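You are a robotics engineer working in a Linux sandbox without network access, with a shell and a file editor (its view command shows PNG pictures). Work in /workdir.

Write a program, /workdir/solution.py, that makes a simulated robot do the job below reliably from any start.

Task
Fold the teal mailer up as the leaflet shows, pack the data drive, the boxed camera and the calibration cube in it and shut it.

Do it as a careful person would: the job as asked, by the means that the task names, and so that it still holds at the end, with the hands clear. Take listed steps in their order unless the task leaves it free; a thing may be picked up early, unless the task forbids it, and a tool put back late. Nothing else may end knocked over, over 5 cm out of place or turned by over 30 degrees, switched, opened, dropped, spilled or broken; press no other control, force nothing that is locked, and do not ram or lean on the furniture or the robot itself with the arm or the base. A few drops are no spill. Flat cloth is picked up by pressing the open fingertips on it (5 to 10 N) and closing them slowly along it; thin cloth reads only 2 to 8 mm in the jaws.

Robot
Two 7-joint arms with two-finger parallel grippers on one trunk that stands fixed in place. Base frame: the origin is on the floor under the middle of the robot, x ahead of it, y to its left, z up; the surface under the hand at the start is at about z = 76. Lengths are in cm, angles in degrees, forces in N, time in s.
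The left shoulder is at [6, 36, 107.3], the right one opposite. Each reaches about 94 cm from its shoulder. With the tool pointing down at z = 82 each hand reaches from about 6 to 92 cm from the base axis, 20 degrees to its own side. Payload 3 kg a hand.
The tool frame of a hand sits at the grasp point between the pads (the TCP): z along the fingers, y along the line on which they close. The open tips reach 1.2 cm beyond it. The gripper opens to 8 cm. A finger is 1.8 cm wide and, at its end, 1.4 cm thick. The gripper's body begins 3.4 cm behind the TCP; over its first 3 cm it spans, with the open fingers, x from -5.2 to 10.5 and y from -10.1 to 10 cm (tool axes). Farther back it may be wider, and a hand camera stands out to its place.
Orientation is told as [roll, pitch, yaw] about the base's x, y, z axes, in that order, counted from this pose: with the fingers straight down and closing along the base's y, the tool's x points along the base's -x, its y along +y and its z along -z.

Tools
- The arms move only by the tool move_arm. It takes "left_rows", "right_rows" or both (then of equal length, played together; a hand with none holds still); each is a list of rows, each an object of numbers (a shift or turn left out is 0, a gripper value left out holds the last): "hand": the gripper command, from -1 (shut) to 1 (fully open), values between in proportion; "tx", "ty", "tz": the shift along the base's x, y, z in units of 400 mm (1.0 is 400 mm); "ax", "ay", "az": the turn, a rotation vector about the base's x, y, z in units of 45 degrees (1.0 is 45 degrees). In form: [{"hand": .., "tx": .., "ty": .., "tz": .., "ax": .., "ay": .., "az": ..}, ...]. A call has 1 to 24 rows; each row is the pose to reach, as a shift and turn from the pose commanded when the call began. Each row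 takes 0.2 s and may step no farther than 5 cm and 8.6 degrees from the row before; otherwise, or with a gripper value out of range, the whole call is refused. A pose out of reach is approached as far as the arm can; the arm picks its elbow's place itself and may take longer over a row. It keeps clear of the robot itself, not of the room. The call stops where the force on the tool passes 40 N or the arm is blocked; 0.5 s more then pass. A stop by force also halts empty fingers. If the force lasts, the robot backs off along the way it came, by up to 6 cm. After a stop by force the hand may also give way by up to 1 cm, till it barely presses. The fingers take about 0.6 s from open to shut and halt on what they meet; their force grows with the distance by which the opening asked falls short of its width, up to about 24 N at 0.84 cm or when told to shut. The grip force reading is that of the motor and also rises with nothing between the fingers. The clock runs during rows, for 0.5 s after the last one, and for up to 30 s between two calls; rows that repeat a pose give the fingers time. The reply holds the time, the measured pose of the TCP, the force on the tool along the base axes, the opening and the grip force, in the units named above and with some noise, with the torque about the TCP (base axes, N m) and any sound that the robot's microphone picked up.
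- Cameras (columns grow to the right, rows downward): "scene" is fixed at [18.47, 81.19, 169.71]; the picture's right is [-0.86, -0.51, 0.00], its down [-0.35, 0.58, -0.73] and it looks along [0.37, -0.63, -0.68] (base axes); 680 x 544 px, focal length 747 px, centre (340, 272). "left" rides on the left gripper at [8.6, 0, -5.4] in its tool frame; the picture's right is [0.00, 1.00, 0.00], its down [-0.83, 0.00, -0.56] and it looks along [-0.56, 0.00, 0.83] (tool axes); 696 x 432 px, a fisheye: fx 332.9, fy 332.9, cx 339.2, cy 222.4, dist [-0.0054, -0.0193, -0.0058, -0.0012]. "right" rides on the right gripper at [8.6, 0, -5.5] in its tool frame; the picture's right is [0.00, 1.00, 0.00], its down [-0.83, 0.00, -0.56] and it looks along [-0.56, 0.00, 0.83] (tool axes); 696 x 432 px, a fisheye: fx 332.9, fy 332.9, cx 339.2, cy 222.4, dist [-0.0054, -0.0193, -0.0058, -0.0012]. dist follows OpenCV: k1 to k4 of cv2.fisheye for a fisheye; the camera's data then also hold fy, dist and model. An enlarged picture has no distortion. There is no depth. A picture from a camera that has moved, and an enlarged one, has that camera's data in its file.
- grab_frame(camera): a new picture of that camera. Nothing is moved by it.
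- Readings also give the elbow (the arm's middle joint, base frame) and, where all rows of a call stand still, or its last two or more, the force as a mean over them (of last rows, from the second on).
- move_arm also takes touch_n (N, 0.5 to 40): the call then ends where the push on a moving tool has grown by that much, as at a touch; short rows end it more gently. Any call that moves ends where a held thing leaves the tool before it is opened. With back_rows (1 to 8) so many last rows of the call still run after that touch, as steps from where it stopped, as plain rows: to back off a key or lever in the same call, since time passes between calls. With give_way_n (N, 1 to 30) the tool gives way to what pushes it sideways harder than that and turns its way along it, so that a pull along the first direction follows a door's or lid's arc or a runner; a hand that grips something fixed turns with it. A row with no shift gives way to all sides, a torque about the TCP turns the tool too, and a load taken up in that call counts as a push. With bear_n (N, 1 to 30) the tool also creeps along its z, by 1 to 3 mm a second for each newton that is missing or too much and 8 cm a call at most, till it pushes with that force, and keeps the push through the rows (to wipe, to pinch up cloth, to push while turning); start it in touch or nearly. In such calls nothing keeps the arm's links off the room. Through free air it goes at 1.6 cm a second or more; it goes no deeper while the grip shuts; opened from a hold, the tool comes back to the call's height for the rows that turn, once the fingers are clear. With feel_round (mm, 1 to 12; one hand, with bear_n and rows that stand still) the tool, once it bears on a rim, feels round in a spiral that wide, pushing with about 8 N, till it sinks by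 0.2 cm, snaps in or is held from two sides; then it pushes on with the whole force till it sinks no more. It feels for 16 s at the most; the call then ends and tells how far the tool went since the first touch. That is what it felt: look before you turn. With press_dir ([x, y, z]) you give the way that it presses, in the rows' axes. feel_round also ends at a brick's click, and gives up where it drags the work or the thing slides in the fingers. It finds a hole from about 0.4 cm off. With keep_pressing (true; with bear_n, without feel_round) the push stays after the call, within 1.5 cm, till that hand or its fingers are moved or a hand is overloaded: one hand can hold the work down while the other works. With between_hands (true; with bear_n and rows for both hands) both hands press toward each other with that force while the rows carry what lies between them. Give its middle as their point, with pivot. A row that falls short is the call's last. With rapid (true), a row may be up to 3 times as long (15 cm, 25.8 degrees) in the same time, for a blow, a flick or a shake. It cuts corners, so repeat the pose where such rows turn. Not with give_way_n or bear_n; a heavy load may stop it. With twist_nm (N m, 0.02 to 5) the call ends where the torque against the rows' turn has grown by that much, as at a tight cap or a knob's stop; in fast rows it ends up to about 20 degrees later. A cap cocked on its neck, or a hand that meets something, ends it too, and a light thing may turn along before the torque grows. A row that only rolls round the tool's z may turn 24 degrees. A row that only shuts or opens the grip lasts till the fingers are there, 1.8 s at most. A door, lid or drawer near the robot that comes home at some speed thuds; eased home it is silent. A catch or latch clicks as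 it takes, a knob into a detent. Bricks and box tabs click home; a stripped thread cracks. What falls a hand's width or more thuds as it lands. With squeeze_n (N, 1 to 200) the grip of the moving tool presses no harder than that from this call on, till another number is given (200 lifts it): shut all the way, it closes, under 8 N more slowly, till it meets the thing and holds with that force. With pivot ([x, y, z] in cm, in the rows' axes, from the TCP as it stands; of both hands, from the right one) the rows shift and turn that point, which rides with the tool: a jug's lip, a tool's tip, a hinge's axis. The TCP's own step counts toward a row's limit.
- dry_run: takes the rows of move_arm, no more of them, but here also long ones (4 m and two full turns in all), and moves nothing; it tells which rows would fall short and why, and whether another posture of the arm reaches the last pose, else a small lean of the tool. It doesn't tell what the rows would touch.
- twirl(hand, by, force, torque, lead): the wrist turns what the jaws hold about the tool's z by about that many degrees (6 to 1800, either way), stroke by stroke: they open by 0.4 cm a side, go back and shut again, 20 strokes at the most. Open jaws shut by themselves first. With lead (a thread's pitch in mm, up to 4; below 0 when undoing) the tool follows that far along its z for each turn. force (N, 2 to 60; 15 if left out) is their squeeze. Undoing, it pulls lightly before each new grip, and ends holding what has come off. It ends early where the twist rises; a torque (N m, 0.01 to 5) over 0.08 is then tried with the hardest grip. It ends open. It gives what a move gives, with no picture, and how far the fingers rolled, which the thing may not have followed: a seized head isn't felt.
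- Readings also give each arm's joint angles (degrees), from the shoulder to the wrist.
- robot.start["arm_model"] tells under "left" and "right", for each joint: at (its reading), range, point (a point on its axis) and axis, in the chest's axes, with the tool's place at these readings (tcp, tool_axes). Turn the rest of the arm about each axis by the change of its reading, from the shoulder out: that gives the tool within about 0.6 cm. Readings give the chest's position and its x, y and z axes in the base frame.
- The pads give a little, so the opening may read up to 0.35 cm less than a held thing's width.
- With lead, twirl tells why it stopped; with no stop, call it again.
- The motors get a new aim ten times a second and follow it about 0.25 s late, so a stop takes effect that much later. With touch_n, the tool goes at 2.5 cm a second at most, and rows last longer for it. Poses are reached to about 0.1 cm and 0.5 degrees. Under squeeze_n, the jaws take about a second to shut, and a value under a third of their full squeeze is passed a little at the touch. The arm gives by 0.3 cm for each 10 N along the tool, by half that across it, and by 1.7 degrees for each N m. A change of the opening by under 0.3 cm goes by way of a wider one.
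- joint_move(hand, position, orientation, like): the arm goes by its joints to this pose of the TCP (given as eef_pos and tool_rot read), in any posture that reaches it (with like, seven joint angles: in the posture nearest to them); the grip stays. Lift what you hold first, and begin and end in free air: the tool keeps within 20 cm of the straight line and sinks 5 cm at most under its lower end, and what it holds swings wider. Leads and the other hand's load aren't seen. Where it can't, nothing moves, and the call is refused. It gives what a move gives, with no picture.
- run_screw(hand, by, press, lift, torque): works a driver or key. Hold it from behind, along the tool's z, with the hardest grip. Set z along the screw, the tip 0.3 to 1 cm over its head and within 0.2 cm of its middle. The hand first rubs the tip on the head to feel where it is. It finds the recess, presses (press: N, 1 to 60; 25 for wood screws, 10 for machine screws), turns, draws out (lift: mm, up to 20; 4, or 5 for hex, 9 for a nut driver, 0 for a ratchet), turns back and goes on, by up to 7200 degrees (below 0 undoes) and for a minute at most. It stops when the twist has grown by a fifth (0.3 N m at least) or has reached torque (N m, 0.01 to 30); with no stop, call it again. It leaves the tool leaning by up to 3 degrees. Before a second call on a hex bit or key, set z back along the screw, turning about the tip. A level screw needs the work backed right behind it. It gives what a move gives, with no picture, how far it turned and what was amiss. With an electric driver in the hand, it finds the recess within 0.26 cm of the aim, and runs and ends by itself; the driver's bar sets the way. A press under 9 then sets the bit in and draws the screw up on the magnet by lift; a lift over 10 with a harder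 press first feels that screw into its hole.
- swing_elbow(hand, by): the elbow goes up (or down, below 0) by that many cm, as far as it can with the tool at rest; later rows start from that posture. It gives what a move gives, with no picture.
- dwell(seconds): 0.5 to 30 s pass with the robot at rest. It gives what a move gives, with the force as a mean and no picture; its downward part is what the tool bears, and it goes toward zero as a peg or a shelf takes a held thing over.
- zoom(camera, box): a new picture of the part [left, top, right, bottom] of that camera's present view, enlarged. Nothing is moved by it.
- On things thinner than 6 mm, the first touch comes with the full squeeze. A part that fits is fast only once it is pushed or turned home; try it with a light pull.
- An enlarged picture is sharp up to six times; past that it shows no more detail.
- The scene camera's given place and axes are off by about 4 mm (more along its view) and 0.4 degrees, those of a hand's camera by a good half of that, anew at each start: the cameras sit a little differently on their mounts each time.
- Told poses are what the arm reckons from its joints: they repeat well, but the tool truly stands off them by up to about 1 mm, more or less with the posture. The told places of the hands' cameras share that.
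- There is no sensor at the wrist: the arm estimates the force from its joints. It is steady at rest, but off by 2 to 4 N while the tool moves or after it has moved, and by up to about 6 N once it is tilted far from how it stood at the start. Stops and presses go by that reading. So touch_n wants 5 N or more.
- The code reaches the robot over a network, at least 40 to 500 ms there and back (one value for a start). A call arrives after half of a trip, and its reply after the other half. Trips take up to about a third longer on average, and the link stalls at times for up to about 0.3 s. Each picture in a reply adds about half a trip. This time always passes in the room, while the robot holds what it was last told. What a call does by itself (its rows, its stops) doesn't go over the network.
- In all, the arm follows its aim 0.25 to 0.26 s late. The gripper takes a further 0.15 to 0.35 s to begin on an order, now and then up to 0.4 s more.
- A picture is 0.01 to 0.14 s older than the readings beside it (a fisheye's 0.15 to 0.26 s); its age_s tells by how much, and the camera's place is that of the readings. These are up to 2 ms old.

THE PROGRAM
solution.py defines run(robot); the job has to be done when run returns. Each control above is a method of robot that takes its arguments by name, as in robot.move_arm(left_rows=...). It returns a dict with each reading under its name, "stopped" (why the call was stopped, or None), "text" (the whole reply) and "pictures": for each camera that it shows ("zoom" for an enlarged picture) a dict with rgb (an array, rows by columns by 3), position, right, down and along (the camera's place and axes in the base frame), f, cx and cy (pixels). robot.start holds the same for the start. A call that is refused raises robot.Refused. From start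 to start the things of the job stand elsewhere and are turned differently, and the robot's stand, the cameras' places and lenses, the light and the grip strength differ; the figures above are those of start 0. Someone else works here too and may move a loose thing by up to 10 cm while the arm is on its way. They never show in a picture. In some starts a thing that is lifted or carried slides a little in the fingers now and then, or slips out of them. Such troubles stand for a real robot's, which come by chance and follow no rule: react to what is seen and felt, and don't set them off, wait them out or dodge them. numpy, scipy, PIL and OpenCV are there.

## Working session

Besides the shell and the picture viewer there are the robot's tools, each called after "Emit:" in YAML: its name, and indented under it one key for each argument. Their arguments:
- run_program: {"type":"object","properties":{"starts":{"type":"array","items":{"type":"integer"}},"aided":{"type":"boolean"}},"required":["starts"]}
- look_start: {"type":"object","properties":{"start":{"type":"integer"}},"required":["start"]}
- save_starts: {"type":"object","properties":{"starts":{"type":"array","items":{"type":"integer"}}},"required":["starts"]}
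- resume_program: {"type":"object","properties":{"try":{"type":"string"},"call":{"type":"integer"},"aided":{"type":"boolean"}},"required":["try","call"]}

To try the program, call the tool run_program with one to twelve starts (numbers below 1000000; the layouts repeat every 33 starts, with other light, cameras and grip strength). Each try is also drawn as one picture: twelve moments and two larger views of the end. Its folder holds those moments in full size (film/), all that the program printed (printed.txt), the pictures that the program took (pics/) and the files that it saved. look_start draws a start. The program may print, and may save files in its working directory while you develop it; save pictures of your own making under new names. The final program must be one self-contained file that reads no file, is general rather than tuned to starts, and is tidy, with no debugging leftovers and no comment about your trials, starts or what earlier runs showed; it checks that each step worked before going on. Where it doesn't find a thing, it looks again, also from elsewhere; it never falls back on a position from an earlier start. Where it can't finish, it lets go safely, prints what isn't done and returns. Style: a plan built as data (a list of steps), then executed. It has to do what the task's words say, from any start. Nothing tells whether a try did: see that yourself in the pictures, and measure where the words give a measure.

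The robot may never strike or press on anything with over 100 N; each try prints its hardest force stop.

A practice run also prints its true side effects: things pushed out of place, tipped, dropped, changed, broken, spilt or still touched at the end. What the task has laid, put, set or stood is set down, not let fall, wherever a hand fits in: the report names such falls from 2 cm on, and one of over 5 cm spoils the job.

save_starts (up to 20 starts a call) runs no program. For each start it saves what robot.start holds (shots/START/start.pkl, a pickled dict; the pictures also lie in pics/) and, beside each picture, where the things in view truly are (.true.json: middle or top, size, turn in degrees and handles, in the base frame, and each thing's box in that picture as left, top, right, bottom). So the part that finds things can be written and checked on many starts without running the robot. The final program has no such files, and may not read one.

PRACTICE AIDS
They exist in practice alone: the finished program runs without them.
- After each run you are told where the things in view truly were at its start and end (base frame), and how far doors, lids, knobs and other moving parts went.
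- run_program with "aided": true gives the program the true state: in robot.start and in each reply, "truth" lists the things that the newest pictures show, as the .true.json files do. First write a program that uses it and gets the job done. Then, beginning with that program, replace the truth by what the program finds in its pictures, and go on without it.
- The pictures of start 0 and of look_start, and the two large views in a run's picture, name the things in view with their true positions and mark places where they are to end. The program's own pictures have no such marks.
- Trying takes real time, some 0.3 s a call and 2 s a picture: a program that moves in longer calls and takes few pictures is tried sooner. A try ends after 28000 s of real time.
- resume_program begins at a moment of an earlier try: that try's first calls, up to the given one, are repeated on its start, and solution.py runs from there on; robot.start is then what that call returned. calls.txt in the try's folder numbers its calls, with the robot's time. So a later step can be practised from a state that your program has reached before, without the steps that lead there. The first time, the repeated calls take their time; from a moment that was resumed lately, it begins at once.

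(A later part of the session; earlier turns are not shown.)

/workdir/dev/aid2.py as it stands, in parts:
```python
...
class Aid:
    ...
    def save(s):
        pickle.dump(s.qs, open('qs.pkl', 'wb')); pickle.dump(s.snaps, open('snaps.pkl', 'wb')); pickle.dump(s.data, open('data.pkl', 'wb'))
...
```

```bash
cd /workdir/runs; sed -n 187,301p 088_start283/log.txt | sed -E 's/\| F.*\| /| /' | cut -c1-175; cd ../dev; sed -n 478,652p p4_job.py
```

```text
---- True at [51.5  9.2] -1.0 err -0.10,0.06,-0.0 true F?88 B?86 Lfe?90 Lbe=90 Lo=90 Lt=87 Li=92 Rfe?90 Rbe=90 Ro?90 Rt=86 Ri=93 || est F=88 B=85 Lfe=90 Lbe=90 Lo=90 Lt=86 Li=
===== pack the data drive
   find data drive 8 0.81 False
   find data drive 8 0.82 False
#196 428s pack L[-2 27.2 23.2] F[-1 -1 0] g7.97 q6:74 | d0.06,-0.11,0.3
#197 432s find R[ 3.2 -31.2 30.6] F[-1 -2 -1] g8.00 q6:74 | d0.10,-0.06,0.0
   find data drive 24 0.99 [ 0.02  0.03 -0.02] -0.3 pitch 0 0
   find boxed camera 18 0.76 [-0.01  0.11 -0.02] 0.2 pitch 0 0
   find calibration cube 18 0.95 [ 0.04  0.06 -0.02] 0.2 pitch 0 0
#199 434s pick R[ 1.9 -41.5 25.1] F[-1 -3 -2] g8.00 q6:74 | d0.06,-0.11,0.3
#200 436s pick R[ 1.9 -41.4 11.2] F[0 -2 -1] g8.00 q6:59 | d0.10,-0.06,0.0
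   find data drive 11 0.99 [ 0.1   0.04 -0.02] -0.3 pitch 0 0
#202 439s pick R[ 2 -41.4  5.3] F[0 -1 1] g6.10 q6:55 | d0.10,-0.06,0.0
#203 441s pick R[ 2 -41.4  2.2] F[1 -1 1] g6.10 q6:52 | d0.10,-0.06,0.0 inhand[-0.49 -0.04 0.86] t0
#204 443s pick R[ 2 -41.4  2.1] F[1 -1 1] g4.47 q6:52 | d0.10,-0.06,0.0 inhand[-0.43 -0.13 0.83] t0
   gripped True 0.98 [0.03 0.   0.  ]
#206 444s pack R[ 1.9 -41.4  5.8] F[0 -2 -2] g4.47 q6:55 | d0.10,-0.06,0.0 inhand[-0.39 -0.07 0.81] t0
#207 446s pack R[-3.6 -19.5  5.8] F[2 -2 -2] g4.47 q6:56 | d0.04,-0.12,0.3 inhand[-0.46 -0.01 0.83] t0
#208 447s seat R[-3.6 -19.5  5.8] F[0 -2 -2] g4.47 q6:56 | d0.04,-0.12,0.3 inhand[-0.55 -0.08 0.83] t0
   held 0.99 [-0.01  0.    0.  ] [ 0.    0.25 -0.  ]
#210 451s pack R[-2.6 -2.8 8.9] F[-1 -2 -0] g0.00 q6:64 | d0.04,-0.12,0.3 STOP stopped in row 7 (right hand): the held thing left the tool; the commanded pose is now the measu
>> pack the data drive: stopped in row 7 (right hand): the held thing left the tool; the commanded pose is now the measured one
#211 452s let_go L[-2 27.3 23.2] F[-1 -0 -1] g7.97 q6:74 | d0.04,-0.12,0.3
#212 453s let_go L[-2 28.5 30.1] F[-2 0 -0] g7.97 q6:81 | d0.04,-0.12,0.3
#213 454s let_go L[-2 28.5 30 ] F[-2 0 -0] g7.97 q6:81 | d0.04,-0.12,0.3
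#214 455s let_go R[-2.6 -2.9 8.9] F[-0 -1 -0] g1.50 q6:64 | d0.04,-0.12,0.3
#215 456s let_go R[-2.6 -2.8 16 ] F[-1 -2 -1] g1.50 q6:69 | d0.04,-0.12,0.3
#216 458s let_go R[-2.6 -2.8 30.1] F[-1 -2 -1] g1.50 q6:82 | d0.04,-0.14,0.2
#217 461s look L[3 11.5 37.9] F[-0 0 0] g7.97 q6:81 R[ 3 -11.5 37.8] F[-2 -1 -2] g7.99 q6:93 | d0.10,-0.06,0.0
   find data drive 8 0.79 False
   find data drive 8 0.8 False
#220 465s pack L[-2 27.2 23.1] F[-0 0 1] g7.97 q6:72 | d0.05,-0.13,0.3
#221 468s find R[-8.6 -3 30.6] F[-1 -2 2] g7.99 q6:79 | d0.05,-0.13,0.3
   find data drive 24 0.99 [-0.03  0.04  0.  ] 0.1 pitch 0 0
   find boxed camera 18 0.86 [-0.13  0.04 -0.02] 0.3 pitch 0 0
   find calibration cube 18 0.67 False
#223 472s pick R[-3.7 -14.1 24.7] F[-1 -0 -1] g7.99 q6:74 | d0.03,-0.16,0.2
#224 474s pick R[-3.6 -14.1 10.7] F[1 -2 -0] g7.99 q6:62 | d0.03,-0.14,0.3
   find data drive 11 0.99 [0.1  0.12 0.  ] 0.0 pitch 0 0
#226 478s slide R[-2.9 -14.1  4.5] F[-1 0 -1] g0.00 q6:58 | d0.03,-0.14,0.3
#227 482s slide R[-2.8 -14  2.7] F[1 -2 1] g0.00 q6:56 | d0.03,-0.14,0.3 STOP stopped in row 16 (right hand): the force on the tool changed by as much as was asked; the comman
#228 488s slide R[-2.7 -20.4  2.5] F[-0 0 1] g0.00 q6:53 | d-1.27,-2.31,9.0 tilt20
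#229 488s slide R[-2.7 -21  2.5] F[0 1 1] g0.00 q6:52 | d-1.47,-2.51,10.0 tilt20
#230 490s slide R[-2.8 -21  4.5] F[-0 -1 -3] g0.00 q6:54 | d-1.18,-2.15,8.5
#231 491s slide R[-2.8 -21.1 11.5] F[0 -1 -1] g0.00 q6:59 | d-1.18,-2.15,8.5
#232 492s pick R[-3.3 -21  10.7] F[0 -0 -0] g8.00 q6:58 | d-1.18,-2.15,8.5
   find data drive 11 0.93 [-0.04  0.    0.38] -0.1 pitch 0 0
#234 495s pick R[-11.4 -16.3 11.1] F[1 -0 -1] g8.00 q6:56 | d-1.18,-2.15,8.5
   find data drive 11 0.99 [0.1  0.07 0.  ] 0.1 pitch 0 0
#236 499s pick R[-11.3 -16.3  4.9] F[1 -1 1] g6.10 q6:51 | d-1.18,-2.15,8.5
#237 501s pick R[-11.3 -16.3  1.7] F[-1 -2 1] g6.10 q6:49 | d-1.18,-2.15,8.5 inhand[-0.45 -0.06 0.81] t0
#238 503s pick R[-11.3 -16.3  1.7] F[-1 -1 1] g4.47 q6:50 | d-1.18,-2.15,8.5 inhand[-0.47 -0.08 0.8 ] t0
   gripped True 0.97 [ 0.07  0.01 -0.  ]
#240 504s pack R[-11.3 -16.3  5.4] F[-0 -0 -1] g4.47 q6:52 | d-1.18,-2.15,8.5 inhand[-0.51 -0.08 0.81] t0
#241 507s pack R[-3.6 -19.5  5.8] F[0 -3 -2] g4.47 q6:54 | d-1.18,-2.15,8.5 inhand[-0.49 -0.06 0.81] t0
#242 508s seat R[-3.6 -19.5  5.9] F[1 -3 -2] g4.47 q6:54 | d-1.18,-2.15,8.5 inhand[-0.53 -0.07 0.79] t0
   held 1.0 [-0.01  0.    0.02] [-0.   0.1  0. ]
#244 512s pack R[-2.6 -2.8 8.9] F[1 -1 0] g4.47 q6:63 | d-1.18,-2.15,8.5 inhand[-0.53 -0.08 0.82] t0
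#245 513s pack L[-2 27.1 23.1] F[-1 -1 -0] g7.97 q6:72 | d-1.18,-2.15,8.5 inhand[-0.54 -0.08 0.86] t0
#247 517s put_back R[-11.4 -16.3  5.3] F[-0 -2 -1] g4.47 q6:51 | d-1.18,-2.15,8.5 inhand[-0.53 -0.09 0.75] t0
#248 520s put_back R[-11.3 -16.3  1.7] F[-1 -1 1] g4.47 q6:49 | d-1.18,-2.15,8.5 inhand[-0.5 -0.08 0.83] t0
>> pack the data drive: the mailer has been moved
#249 520s let_go L[-2 27.2 23.2] F[-1 -1 -1] g7.97 q6:72 | d-1.18,-2.15,8.5
#250 522s let_go L[-2 28.3 30.1] F[-1 1 0] g7.97 q6:80 | d-1.18,-2.15,8.5
#251 522s let_go L[-2 28.3 30 ] F[-1 0 0] g7.97 q6:80 | d-1.18,-2.15,8.5
#252 524s let_go R[-11.3 -16.3  1.7] F[-1 -1 -0] g5.97 q6:49 | d-1.18,-2.15,8.5
#253 525s let_go R[-11.3 -16.4  8.7] F[0 -2 -2] g5.97 q6:53 | d-1.18,-2.15,8.5
#254 527s let_go R[-11.4 -16.3 30 ] F[2 -1 -2] g5.97 q6:77 | d-1.18,-2.16,8.5
#255 530s look L[3 11.5 37.8] F[-0 -1 -0] g7.97 q6:80 R[ 3 -11.5 37.8] F[-1 -0 -0] g7.97 q6:92 | d-1.18,-2.10,9.0
   find data drive 8 0.82 False
   find data drive 8 0.81 False
#258 534s fetch R[-2 -27.2 23.1] F[1 0 0] g7.97 q6:85 | d0.13,-0.06,0.6
#259 538s fetch L[-6.1 4.6 13.4] F[-1 2 -1] g3.98 q6:43 | d0.12,-0.11,0.4
#260 538s fetch L[-6.1 4.6 13.4] F[1 -1 -0] g3.98 q6:43 | d0.12,-0.11,0.4
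#262 540s fetch L[-5.9 3  4.5] F[-2 0 0] g3.98 q6:36 | d0.10,-0.11,0.2
#263 541s fetch L[-5.8 3  4.5] F[-1 0 0] g0.28 q6:36 | d-0.05,-0.09,0.2
#264 542s fetch L[-5.7 3  4.5] F[-3 0 2] g0.29 q6:36 | d0.03,-0.10,0.5
#265 542s drag L[-5.7 3  4.8] F[-0 0 -1] g0.28 q6:37 | d-0.08,-0.13,0.6 tilt1
#266 544s drag L[-5.8 3  4.8] F[-1 -0 -1] g0.28 q6:38 R[-2 -27.2 23.1] F[1 -0 -1] g7.97 q6:82 | d-0.10,-0.16,0.0 tilt1
#267 544s drag L[-5.8 3  4.6] F[-1 -1 1] g0.28 q6:38 | d-0.10,-0.16,0.0 tilt1
#268 546s drag L[-5.8 3  4.5] F[-0 -1 -1] g3.98 q6:38 | d-0.05,-0.14,0.1
#269 547s drag L[-5.8 3  6.5] F[-1 1 -0] g3.98 q6:40 | d-0.05,-0.14,0.1
#270 548s drag L[-5.8 3 12.5] F[1 -0 -1] g3.98 q6:45 | d-0.05,-0.14,0.1
#271 550s drag L[-2 27.2 23.2] F[-1 -1 -1] g3.98 q6:68 | d-0.05,-0.11,0.1
#272 552s look L[3 11.5 37.9] F[-1 -0 0] g7.97 q6:78 R[ 3 -11.5 37.8] F[1 -1 -1] g7.97 q6:92 | d-0.10,-0.16,0.0
   find data drive 8 0.82 False
   find data drive 8 0.81 False
#275 556s pack L[-2 27.2 23.2] F[-2 -1 -1] g7.97 q6:69 | d0.11,-0.09,0.2
#276 559s find R[-17.1 -16.3 30.5] F[-0 -1 0] g7.97 q6:78 | d0.05,-0.14,-0.1
   find data drive 24 0.99 [-0.    0.01  0.  ] -0.3 pitch 0 0
   find boxed camera 18 0.53 False
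   find calibration cube 18 0.63 False
#278 563s pick R[-11.3 -16.3 24.6] F[-2 0 0] g7.97 q6:71 | d0.09,-0.09,-0.0
#279 565s pick R[-11.3 -16.4 10.6] F[0 -1 0] g7.97 q6:54 | d0.10,-0.13,-0.1
   find data drive 11 0.99 [0.05 0.06 0.  ] -0.2 pitch 0 0
#281 567s pick R[-11.3 -16.2  4.9] F[0 -0 -1] g6.07 q6:50 | d0.10,-0.13,-0.1
#282 569s pick R[-11.2 -16.2  1.7] F[-1 -2 -1] g6.07 q6:47 | d0.10,-0.13,-0.1 inhand[-0.52 -0.08 0.76] t0
#283 571s pick R[-11.2 -16.2  1.7] F[-0 -2 -1] g4.47 q6:47 | d0.10,-0.13,-0.1 inhand[-0.52 -0.07 0.76] t0
   gripped True 0.97 [ 0.18  0.02 -0.  ]
#285 572s pack R[-11.2 -16.3  5.3] F[1 -0 -1] g4.47 q6:50 | d0.10,-0.13,-0.1 inhand[-0.53 -0.02 0.73] t0
#286 575s pack R[-3.5 -19.5  5.8] F[-1 -3 -0] g4.47 q6:52 | d0.10,-0.13,-0.1 inhand[-0.55 -0.06 0.75] t0
#287 576s seat R[-3.6 -19.5  5.7] F[-1 -2 -0] g4.47 q6:52 | d0.10,-0.13,-0.1 inhand[-0.56 -0.1  0.74] t0
   held 0.99 [ 0.01  0.   -0.02] [0.   0.12 0.  ]
#289 580s pack R[-2.6 -2.9 8.8] F[-0 -3 -2] g4.47 q6:61 | d0.10,-0.13,-0.1 inhand[-0.55 -0  0.82] t0
#290 580s pack L[-2 27.2 23.2] F[-0 1 0] g7.97 q6:69 | d0.10,-0.13,-0.1 inhand[-0.56 -0.08 0.72] t0
#292 582s seat R[-2.6 -2.9 8.8] F[0 -3 -2] g4.47 q6:61 | d0.10,-0.13,-0.1 inhand[-0.56 -0.08 0.73] t0
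   held 0.99 [0.   0.   0.03] [ 0.   -0.21 -0.  ]
#294 584s lower R[-0.2 -2.9 8.8] F[-1 -2 -1] g4.47 q6:62 | d0.10,-0.13,-0.1 inhand[-0.57 -0.02 0.79] t0
#295 587s lower R[-0.1 -2.9 3 ] F[-1 0 -0] g4.47 q6:58 | d0.10,-0.11,-0.0 inhand[-0.59 -0.05 0.75] t0
#296 589s pack R[-0.1 -2.9 3 ] F[-2 1 0] g5.07 q6:58 | d0.10,-0.11,-0.0 inhand[-0.57 -0.05 1.84] t0
#297 590s pack R[-3.1 -3 11 ] F[0 -1 -0] g5.07 q6:62 | d0.10,-0.13,-0.1
#298 592s pack R[-8.6 -4 23.7] F[-0 -3 -1] g5.07 q6:70 | d0.09,-0.12,0.1
#299 595s look L[3 11.5 37.9] F[-1 0 0] g7.97 q6:78 R[ 3 -11.5 37.8] F[-0 -0 -1] g7.97 q6:91 | d0.05,-0.14,-0.1
   find data drive 8 0.98 [-0.06  0.14  0.08] 0.4 pitch 0 0
---- True at [51.3  9.1] -1.0 err -0.07,0.15,0.1 true F?89 B?86 Lfe?90 Lbe=90 Lo?90 Lt=87 Li=92 Rfe?90 Rbe=90 Ro=90 Rt=86 Ri=93 || est F=89 B=85 Lfe=90 Lbe=90 Lo=91 Lt=86 Li=9


class Packing(Folding):
    """From the tray into the box."""

    def find(self, item):
        """Looks for an item where it was last seen, where the first one lay, and then all over the table."""
        near = [self.things[item][:2, 3]] if item in self.things else []
        for x, y in near + self.tray + LOOKOUTS:
            self.peer({RIGHT: self.vantage(RIGHT, vec(x, y, TABLE), DOWN, 36)})
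            view = self.eyes.grab(RIGHT)
            pose = (self.eyes.find_anyhow if item in self.fallen else self.eyes.find)(view, item, (x + 3, y), 24)
            if pose is not None:
                later = {other: self.eyes.find(view, other, pose[:2, 3], 18) for other in ITEMS[ITEMS.index(item) + 1:]}
                self.things = {thing: seen for thing, seen in {item: pose, **later}.items() if seen is not None}
                self.tray = self.tray or [pose[:2, 3]]
                return pose
        raise Trouble("the %s was not found" % item.name)

    def way_to_grip(self, item, pose):
        """The turn of the item's axes and the tilt of the tool with which both it and its place are in reach."""
        def cost(choice):
            grip = self.grip_on(item, choice[1])
            ends = pose @ rz(choice[0]) @ grip, self.frame @ shift(*item.route[-1]) @ grip
            spare = min(self.arms.links[RIGHT].spare(end) for end in ends)
            overhang = max(0, self.bend["back"] + self.bend["lid"] - 92 - choice[1])
            return 40 * max(0, 1.5 - spare) + 10 * overhang + 5 * choice[1] + abs(wrap(heading(pose) + choice[0] - 10))

        return min(((spin, tilt) for spin in range(0, 360, item.period) for tilt in (0, 6, 12, 18)), key=cost)

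    @staticmethod
    def grip_on(item, tilt):
        """The tool's pose in the axes of the item, whose origin is the middle of its underside."""
        return put(along_v(RIGHT, 0, -tilt), (-item.behind, 0, item.size[2] - item.depth))

    def holds(self, item):
        return abs(self.arms.width(RIGHT) - item.size[1]) < 0.45

    def clearance(self, item, points):
        """How far each set of points is, at the least, from the box, its lid and the items that wait."""
        blocks = [(self.frame, (11.9, 19.4, 6.15)), (self.frame @ shift(6.2, 0, 0), (1.5, 26.2, 22))]
        blocks += [(pose, other.size) for other, pose in self.things.items() if other is not item]
        return np.min([(abs(apply(inv(pose), points)) - np.multiply(size, (0.5, 0.5, 1))).max(-1).min(-1)
                       for pose, size in blocks], 0)

    def way_out(self, item, pose, tool):
        """The shift of the item that gives the open hand room, or None if it has room or would gain none."""
        fingers = apply(tool, grid((0, 0, TIP), (HALF_PAD, (item.size[1] / 2 + 2.6) / 4, 0), (1, 4, 0)))
        hand = np.vstack([fingers, apply(tool, grid((2.65, 0, -3.4), (1.96, 2, 0), (4, 5, 0)))])
        rim = apply(pose, grid((0, 0, 0), np.divide(item.size, 8), (4, 4, 0)))
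        snagged = self.snag is not None and np.linalg.norm((self.snag - pose)[:2, 3]) < 1
        if self.clearance(item, hand) > 0 and not snagged:
            return None
        ways = grid((0, 0, 0), (0.5, 0.5, 0), (18, 18, 0))[:, None]
        floor = self.map.amid if pose[2, 3] > TABLE + 0.1 else np.minimum(self.map.room, self.map.inward)
        length = np.linalg.norm(ways[:, 0], axis=1)
        lack = np.maximum(0, 1 - self.clearance(item, hand + ways))
        lack += np.maximum(0, 1.2 - self.map.read(floor, np.vstack([fingers, rim]) + ways).min(1)) / 2
        for k in (0.25, 0.5, 0.75, 1):
            lack += np.maximum(0, min(0.5, self.clearance(item, rim)) - self.clearance(item, rim + k * ways))
        best = (10 * lack + length + 99 * (snagged & (length < 1.5))).argmin()
        return ways[best, 0, :2] if length[best] else None

    def pick(self, item, pose):
        """Grips the item; tells the tool's pose in the item's axes, and how its top looks from there."""
        arms = self.arms
        for attempt in range(6):
            spin, tilt = self.way_to_grip(item, pose)
            grip = self.grip_on(item, tilt)
            over = shift(0, 0, 9) @ pose @ rz(spin) @ grip
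            if attempt == 0:
                arms.move(RIGHT, shift(0, 0, 14) @ over)
                arms.prepare(RIGHT, [over, shift(0, 0, -9) @ over, self.frame @ shift(-3, -19.5, 7) @ grip,
                                     self.frame @ shift(0, 0, 7) @ grip, self.frame @ grip])
            arms.move(RIGHT, *[(over, OPEN)] * 3)
            last, pose = pose, self.eyes.find_anyhow(self.eyes.grab(RIGHT), item, pose[:2, 3], 11, 0.08)
            require(pose is not None, "the %s is no longer where it was" % item.name)
            spin += round(wrap(heading(last) - heading(pose)) / item.period) * item.period
            self.things[item] = pose
            goal = pose @ rz(spin) @ grip
            if np.linalg.norm((pose - last)[:3, 3]) < 1.5:
                way = self.way_out(item, pose, goal) if attempt < 4 else None
                if way is None:
                    break
                top = pose @ rz(spin) @ put(along_v(RIGHT, 0, -tilt), (0, 0, item.size[2] + HALF_PAD * sin(tilt)))
                self.slide(RIGHT, top, way)
                pose, self.snag = shift(*way, 0) @ pose, None
        arms.move(RIGHT, (shift(*3.2 * pose[:3, 2]) @ goal, item.size[1] + 1.6))
        self.snag = pose
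        require(not arms.touch(RIGHT, goal, 9, 0.5), "a finger met something beside the " + item.name)
        arms.jaws(RIGHT, 0)
        view, pose = self.eyes.grab(RIGHT), arms.pose(RIGHT) @ inv(grip)
        require(self.holds(item) and self.eyes.gripped(view, item, pose @ rz(-spin)),
                "the jaws did not close on the middle of the " + item.name)
        self.snag = None
        return grip, self.eyes.learn(view, item, pose)

    def seat(self, item, grip, face):
        """The tool's pose in the item's axes, as the hand's camera now shows it."""
        self.go(RIGHT, *[self.at(RIGHT)] * 2)
        view, tool = self.eyes.grab(RIGHT), self.arms.pose(RIGHT)
        pose = self.eyes.held(view, face, tool @ inv(grip))
        require(pose is not None and self.holds(item), "the %s has slid too far in the jaws" % item.name)
        return inv(pose) @ tool

    def lower(self, item, grip, face):
        """Lowers the item into the box, a little to one side if it is blocked; tells the rest of the tool's way."""
        for side in (0, -1, 1):
            grip = self.seat(item, grip, face)
            route = [shift(*np.multiply(item.leeway, side)) @ self.above_walls(shift(*point) @ grip)
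                     for point in ((*item.route[0][:2], OVER_WALL), *item.route)]
            self.go(RIGHT, route[0])
            if not self.arms.touch(RIGHT, self.frame @ route[1], 10, 0.5):
                return route[2:]
            if side == 1 and apply(self.at(RIGHT) @ inv(grip), (0, 0, item.size[2]))[2] < WALL - 0.4:
                return []                   # it rests on another item and is still clear of the lid
            self.go(RIGHT, route[0], step=2)
        raise Trouble("the %s does not go into the box" % item.name)

    def pack(self, item):
        """Carries the item low to the box's side, lifts it over the wall and sets it down inside."""
        self.unhold()
        self.go(LEFT, self.aside(LEFT))
        pose = self.find(item)
        if self.inside(pose):
            self.stowed.add(item)
            return
        grip, face = self.pick(item, pose)
        picked = self.at(RIGHT)
        lifted = shift(0, 0, 3.7) @ picked
        way = [picked, lifted, shift(0, min(0, -25.5 - picked[1, 3]), 0) @ lifted]
        way += [shift(u, v, 4.1) @ grip for u, v in ((1, -25.5), (-3, -19.5))]
        try:
            self.go(RIGHT, lifted, step=2)
            self.go(RIGHT, *way[2:], step=3)
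            grip = self.seat(item, grip, face)
            way += [shift(u, v, OVER_WALL) @ grip for u, v in ((-3, -14), (-2, item.route[0][1]))]
            self.go(RIGHT, *way[-2:], step=3)
            self.glance(LEFT)
            rest = self.lower(item, grip, face)
        except Trouble:
            self.put_back(item, way)
            raise
        for stop in rest:
            self.go(RIGHT, stop, step=0.6)
        self.arms.jaws(RIGHT, item.size[1] + 0.6)
        self.things[item], down = self.frame @ shift(*item.route[-1]), self.at(RIGHT)
        self.go(RIGHT, shift(0, 0, 6) @ down, shift(-3, 0, 8) @ down, step=2)
        self.go(RIGHT, shift(-8, -4, 22) @ grip)

    @staticmethod
    def above_walls(pose):
        """This pose of the tool, raised if the gripper's body would be down on the walls."""
        return shift(0, 0, max(0, 1.85 + abs(pose[2, 0]) * 2 - apply(pose, (0, 0, TIP))[2])) @ pose

    def put_back(self, item, way):
        """Takes the item back the way that it came and sets it down, if it is still in the jaws."""
        self.arms.aim[RIGHT] = self.arms.pose(RIGHT)
        if self.holds(item):
            reached = np.argmin([np.linalg.norm((stop - self.at(RIGHT))[:3, 3]) for stop in way[1:]]) + 1
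            self.go(RIGHT, *way[reached:0:-1], step=3)
            self.arms.touch(RIGHT, self.frame @ way[0], 8, 0.5)
        self.things[item] = self.arms.pose(RIGHT)
        self.fallen.add(item)

    def inside(self, pose):
        return pose is not None and (abs(apply(inv(self.frame), pose[:3, 3])[:2]) < (4.5, 7.5)).all()

    def packed(self, item):
        """Whether the item has been seen in the box."""
        return item in self.stowed or any(self.inside(self.eyes.find(view, item, self.frame[:2, 3], 8))
                                          for view in self.views)


class Job(Packing):
```

```bash
cd /workdir/runs; sed -n 70,112p 087_start279/calls.txt | awk '{printf "%s:%s:%s ", $1,$2,substr($4,1,4)}'; echo; ls 087_start279/pics | grep png | sed -n 10,26p | tr '\n' ' '; echo; grep -n "=====  *fold the right back ear" -A20 088_start279/log.txt | sed -E 's/Lfe.*Rfe/Rfe/' | cut -c1-200; grep -c "slid" 088_start285/log.txt; ls 087_start279/film
```

```text
70:180.7:move 71:182.8:move 72:191.7:dwel 73:197.5:move 74:201.4:move 75:203.5:move 76:203.9:grab 77:209.9:move 78:211.2:move 79:213.2:move 80:215.7:move 81:216.1:grab 82:216.7:grab 83:220.7:move 84:222.0:move 85:222.4:grab 86:224.3:move 87:226.4:move 88:227.9:move 89:231.2:move 90:233.1:move 91:234.2:move 92:236.1:move 93:238.0:move 94:239.1:move 95:240.8:move 96:242.9:move 97:245.0:move 98:245.4:grab 99:246.1:grab 100:250.3:move 101:251.6:move 102:252.0:grab 103:254.0:move 104:255.8:move 105:257.3:move 106:260.7:move 107:266.4:move 108:269.7:move 109:275.6:dwel 110:281.4:move 111:284.7:move 112:285.1:grab 
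019_right.png 023_right.png 066_right.png 077_left.png 088_left.png 100_left.png 106_left.png 107_right.png 110_left.png 125_left.png 126_right.png 129_left.png 142_right.png 150_right.png 156_left.png 157_right.png 161_right.png 
73:===== fold the right back ear in
74-#78 206s unhold R[-0.1 -18.5  2.9] F[1 -0 -0] g8.00 q6:49 | F=84 B=88 Rfe=-6 Rbe=-14 | d0.08,-0.06,0.0
75-#79 207s unhold R[-0.1 -18.5  8.9] F[2 -0 1] g8.00 q6:53 | F=84 B=88 Rfe=-6 Rbe=-14 | d0.08,-0.06,0.0
76-#80 209s unhold R[-1.2 -27.2 23.2] F[1 -1 1] g8.00 q6:66 | F=84 B?88 Rfe=-6 Rbe=-14 | d0.07,-0.05,0.1
77-#81 212s unhold R[ 3 -11.5 37.9] F[1 1 1] g8.00 q6:79 | F=84 B=88 Rfe=-6 Rbe=-14 | d0.08,-0.06,-0.0
78-#84 217s press L[0 20.3 14.4] F[0 -1 1] g8.00 q6:72 | F=84 B=88 Rfe?-6 Rbe?-14 | d0.00,-0.01,0.1
79-#85 218s press L[0 20.3 14.4] F[1 -1 0] g8.00 q6:72 | F=84 B=88 Rfe?-6 Rbe?-14 | d0.00,-0.01,0.1
80-#87 220s press L[-0 18.3 2.3] F[-0 0 1] g8.00 q6:63 | F=84 B=88 Rfe?-6 Rbe?-14 | d0.00,-0.01,0.1
81-#88 222s press L[0 18.4 1.6] F[1 0 0] g8.00 q6:62 | F=84 B=88 Rfe?-6 Rbe?-14 | d0.00,-0.01,0.1 STOP stopped in row 5 (left hand): the force on the tool changed by as much as was asked; the commande
82-#89 224s press L[0 18.4 1.6] F[-3 3 19] g7.97 q6:62 | F=84 B=88 Rfe?-6 Rbe?-14 | d0.00,-0.01,0.1
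83-#90 227s ear L[0 18.4 1.6] F[-4 2 21] g7.97 q6:62 R[ 4.1 -17.4 10.9] F[1 1 -0] g8.00 q6:60 | F?84 B?88 Rfe?-6 Rbe=-14 | d0.01,-0.03,0.2
84-#91 233s ear L[0.1 18.4 1.6] F[-3 2 20] g7.97 q6:62 R[1.4 -5.2 3.9] F[-0 -1 1] g8.00 q6:59 | F=81 B=90 Rfe=-7 Rbe=90 | d0.01,-0.02,0.2
85-#92 236s ear L[0.1 18.3 1.6] F[-2 1 21] g7.97 q6:62 R[2.7 -1  3.8] F[0 -1 0] g8.00 q6:62 cl6.7 | F=81 B=78 Rfe?-7 Rbe=152 | d0.01,-0.02,0.2
86-#93 242s ear dwell L[0.1 18.3 1.6] F[-3 1 21] g7.97 q6:62 cl6.7 | F=81 B=78 Rfe?-7 Rbe=152 | d0.01,-0.02,0.2
87-#94 248s ear L[0.1 18.3 1.6] F[-2 1 20] g8.00 q6:62 R[-1.2 -27.2 23.3] F[2 -1 1] g8.00 q6:81 | F=81 B=77 Rfe?-7 Rbe?152 | d0.00,-0.01,0.1
88-#95 251s look L[0.1 18.3 1.6] F[-3 2 20] g8.00 q6:62 R[ 3 -11.5 37.9] F[-1 -1 2] g8.00 q6:90 | F=81 B=77 Rfe?-7 Rbe?152 | d0.00,-0.01,0.1
89----- True at [49.14  7.09] 0.2 err 0.03,0.01,-0.2 true F=81 B=77 Rfe=-6 Rbe=89 []
90-===== fold the right front ear in
91-#97 254s ear joint L[0 18.3 1.6] F[-2 2 20] g8.00 q6:62 R[ 3 -11.5 37.8] F[-1 0 1] g8.00 q6:84 | F=81 B=77 Rfe?-7 Rbe?152 | d-0.03,-0.01,0.2
92-#98 259s ear L[0 18.3 1.6] F[-2 2 20] g8.00 q6:61 R[-8.7 -16.6  9.3] F[1 -2 1] g0.00 q6:35 | F?81 B?77 Rfe=-7 Rbe=89 | d-0.02,-0.05,0.2
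93-#99 265s ear L[0.1 18.3 1.6] F[-2 1 20] g8.00 q6:61 R[-2 -11.3  2.4] F[1 -2 -0] g0.00 q6:35 | F=91 B?77 Rfe=83 Rbe=89 | d0.14,-0.05,0.4
12
00_0s.png
01_37s.png
02_63s.png
03_117s.png
04_147s.png
05_216s.png
06_270s.png
07_376s.png
08_472s.png
09_650s.png
10_761s.png
11_870s.png
```

```bash
cd /workdir/runs; python - <<'E'
from PIL import Image, ImageDraw
r='087_start279'; ns=['106_left','107_right','110_left','125_left','126_right','129_left']
S=Image.new('RGB',(3*560,2*432))
for k,n in enumerate(ns):
    im=Image.open(f'{r}/pics/{n}.png').convert('RGB').crop((68,0,628,432)); ImageDraw.Draw(im).text((3,3),n,fill='red'); S.paste(im,(560*(k%3),432*(k//3)))
S.save('/tmp/m.png')
E
grep -n "slid" 088_start285/log.txt | cut -c1-120 | head
```

```text
14:#20 38s slide L[3.5 0.1 3 ] F[-1 0 -1] g0.00 q6:32 | | d-0.01,-0.01,0.1
15:#21 41s slide L[3.5 0 1.5] F[-0 -1 0] g0.00 q6:30 | | d-0.01,-0.01,0.1 STOP stopped in row 15 (left hand): the force 
16:#22 46s slide L[-2.8 -1.6 1.5] F[2 1 5] g0.00 q6:26 | | d-1.74,-0.86,0.4
17:#23 49s slide L[-6.2 -2.4 1.5] F[3 0 5] g0.00 q6:24 | | d-2.95,-1.36,0.7
18:#24 50s slide L[-6.2 -2.4 3.4] F[-0 -0 -2] g0.00 q6:26 | | d-2.95,-1.36,0.7
19:#25 51s slide L[-6.2 -2.4 10.3] F[-1 -1 -1] g0.00 q6:34 | | d-2.95,-1.36,0.7
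24:#33 68s slide L[3.5 0 3 ] F[0 -0 -1] g0.00 q6:30 | | d0.01,-0.01,0.2
25:#34 71s slide L[3.5 -0  1.5] F[-0 0 1] g0.00 q6:28 | | d0.01,-0.02,0.2 STOP stopped in row 13 (left hand): the force 
26:#35 76s slide L[-2.9 -1.2 1.5] F[3 1 3] g0.00 q6:24 | | d-3.31,-0.87,-0.1
27:#36 79s slide L[-6.3 -1.7 1.5] F[2 2 5] g0.00 q6:22 | | d-4.98,-1.36,-0.1
```

View /tmp/m.png

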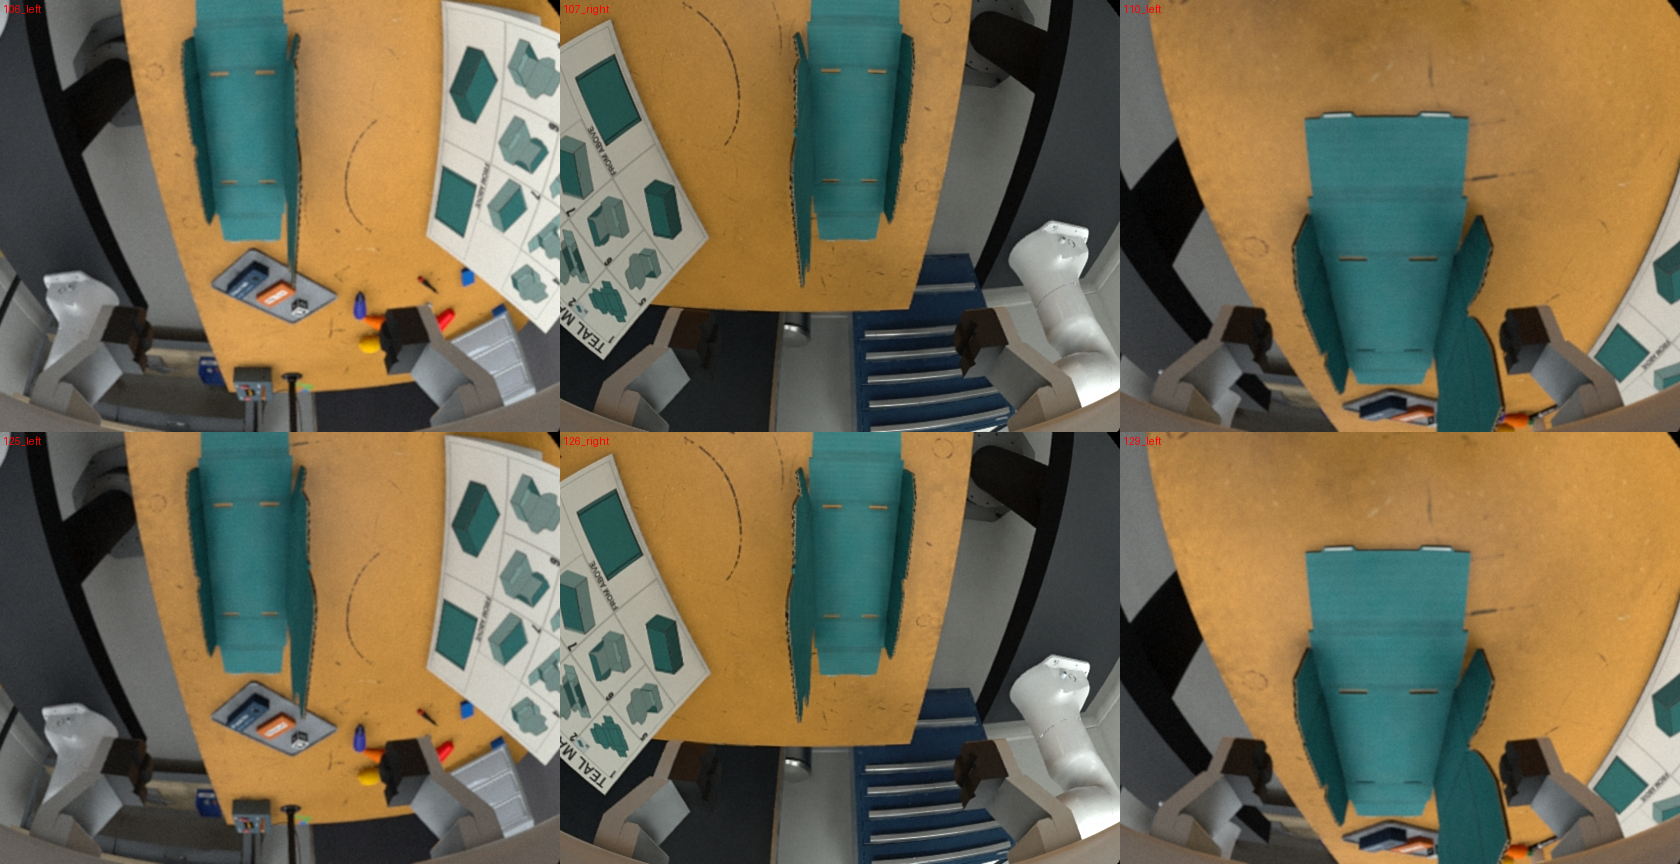

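```bash
cd /workdir/dev; sed -n 1,172p p0_geo.py
```

```text
"""Folds the teal mailer, packs the data drive, the boxed camera and the calibration cube in it, and shuts it.

The mailer is a model of hinged panels that is fitted to the hands' pictures after every step; the items are found
by the print on their tops.  One hand holds the card while the other folds it, always past the wanted angle, because
it springs back.  make_plan lists the steps with their checks, and run carries them out.  Units: cm, degrees, N.
"""
import math
import re
from collections import namedtuple
from dataclasses import dataclass

import cv2
import numpy as np
from scipy import ndimage, optimize
from scipy.spatial.transform import Rotation

LEFT, RIGHT = 1, -1
NAME = {LEFT: "left", RIGHT: "right"}
TABLE = 76.0


class Trouble(Exception):
    """A step has not done what it should."""


def require(condition, complaint):
    if not condition:
        raise Trouble(complaint)


# ---------------------------------------------------------------- geometry

def vec(*x):
    return np.array(x, float)


def sin(deg):
    return math.sin(math.radians(deg))


def cos(deg):
    return math.cos(math.radians(deg))


def shift(*xyz):
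    pose = np.eye(4)
    pose[:3, 3] = xyz
    return pose


def turn(axis, deg, about=(0, 0, 0)):
    pose = np.eye(4)
    pose[:3, :3] = Rotation.from_rotvec(np.multiply(axis, deg), degrees=True).as_matrix()
    pose[:3, 3] = about - pose[:3, :3] @ about
    return pose


def rx(deg):
    return turn((1, 0, 0), deg)


def ry(deg):
    return turn((0, 1, 0), deg)


def rz(deg):
    return turn((0, 0, 1), deg)


def apply(pose, points):
    return np.asarray(points, float) @ pose[:3, :3].T + pose[:3, 3]


def inv(pose):
    return np.linalg.inv(pose)


def rotvec(a, b):
    """The turn that takes pose a to pose b, in degrees about the base's axes."""
    return Rotation.from_matrix(b[:3, :3] @ a[:3, :3].T).as_rotvec(degrees=True)


def heading(pose):
    return math.degrees(math.atan2(pose[1, 0], pose[0, 0]))


def wrap(deg, period=360):
    return (deg + period / 2) % period - period / 2


def sweep(first, last, step):
    """Values from first (left out) to last, no farther apart than step."""
    return np.linspace(first, last, max(1, math.ceil(abs(last - first) / step)) + 1)[1:]


# ---------------------------------------------------------------- the mailer
# Mailer axes: origin on the table under the middle of the base, u towards the
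# lid, v to the left, w up.  Outlines are those of the flat blank, in cm.

CARD = 0.3
HINGE_U, HINGE_V = 5.65, 9.33        # creases round the base
WALL = 5.78                          # height of a wall above its crease
EAR_V, WING_V = 8.99, 8.16           # creases of the ears and the wings
LID_U, TUCK_U = 11.46, 22.4          # creases of the lid and the tuck
TOP_V, INNER_V, END_V = 15.13, 15.8, 21.4


def mirrored(half):
    return half + [(u, -v) for u, v in reversed(half)]


def make_panels():
    """name -> (parent, a point on the crease, the crease's axis, outline)"""
    notch = [(-11.43 + 1.05 * cos(a), 1.05 * sin(a)) for a in (15, 50, 90)]
    panels = {
        "base": (None, (0, 0), (0, 0, 0), mirrored([(-HINGE_U, HINGE_V), (HINGE_U, HINGE_V)])),
        "front": ("base", (-HINGE_U, 0), (0, 1, 0), mirrored(notch + [(-11.43, EAR_V), (-HINGE_U, EAR_V)])),
        "back": ("base", (HINGE_U, 0), (0, -1, 0), mirrored([(HINGE_U, EAR_V), (LID_U, EAR_V)])),
        "lid": ("back", (LID_U, 0), (0, -1, 0), mirrored([(LID_U, WING_V), (TUCK_U, WING_V)])),
        "tuck": ("lid", (TUCK_U, 0), (0, -1, 0),
                 mirrored([(TUCK_U, 7.7), (25.5, 7.7), (26.5, 7.43), (27.23, 6.7), (27.5, 5.7)])),
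    }
    ear = [(11.2, EAR_V), (11.05, 11.7), (9.6, 14.2), (6.3, 14.2), (5.95, 13.8), (5.95, EAR_V)]
    wing = [(21.6, WING_V), (20.0, 13.07), (16.4, 13.07), (14.2, 11.8), (12.7, 10.2), (11.8, 8.6), (11.8, WING_V)]
    for s in (LEFT, RIGHT):
        for name, parent, v, outline in (
                ("front ear", "front", EAR_V, [(-u, v) for u, v in ear]),
                ("back ear", "back", EAR_V, ear),
                ("wing", "lid", WING_V, wing),
                ("outer", "base", HINGE_V, [(-5.77, HINGE_V), (-5.77, TOP_V), (5.77, TOP_V), (5.77, HINGE_V)]),
                ("top", ("outer", s), TOP_V, [(-5.4, TOP_V), (-5.4, INNER_V), (5.4, INNER_V), (5.4, TOP_V)]),
                ("inner", ("top", s), INNER_V, [(-5.4, INNER_V), (-5.07, END_V), (5.07, END_V), (5.4, INNER_V)])):
            panels[name, s] = (parent, (0, s * v), (s, 0, 0), [(a, s * b) for a, b in outline])
    return panels


PANELS = make_panels()


def unfold(angles):
    """For each panel, the pose that carries it from the flat blank to its place at these crease angles."""
    poses = {}
    for name, (parent, point, axis, _) in PANELS.items():
        own = turn(axis, angles.get(name, 0.0), vec(*point, CARD / 2))
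        poses[name] = own if parent is None else poses[parent] @ own
    return poses


# ---------------------------------------------------------------- the hands

DOWN = np.diag([-1.0, 1.0, -1.0, 1.0])
TIP = 1.2            # from the grasp point to the fingertips
FINGER = 1.4         # a finger's thickness
HALF_PAD = 0.88      # half of a finger's width
OPEN = 8.0
LENS = (8.6, 0, -5.4)


def along_u(side, lean=0.0, tilt=0.0):
    """Jaws closing along u, camera outward; lean is outward, tilt is towards the lid."""
    return ry(tilt) @ rx(-side * lean) @ rz(-90 * side) @ DOWN


def along_v(side, lean=0.0, tilt=0.0, yaw=0.0):
    """Jaws closing along v, camera towards the robot unless turned by yaw."""
    return ry(tilt) @ rx(-side * lean) @ rz(yaw) @ DOWN


def put(attitude, point, own=(0, 0, TIP)):
    """The tool pose with this attitude that brings the tool's own point to the given point."""
    return shift(*point) @ attitude @ shift(*-vec(*own))
```

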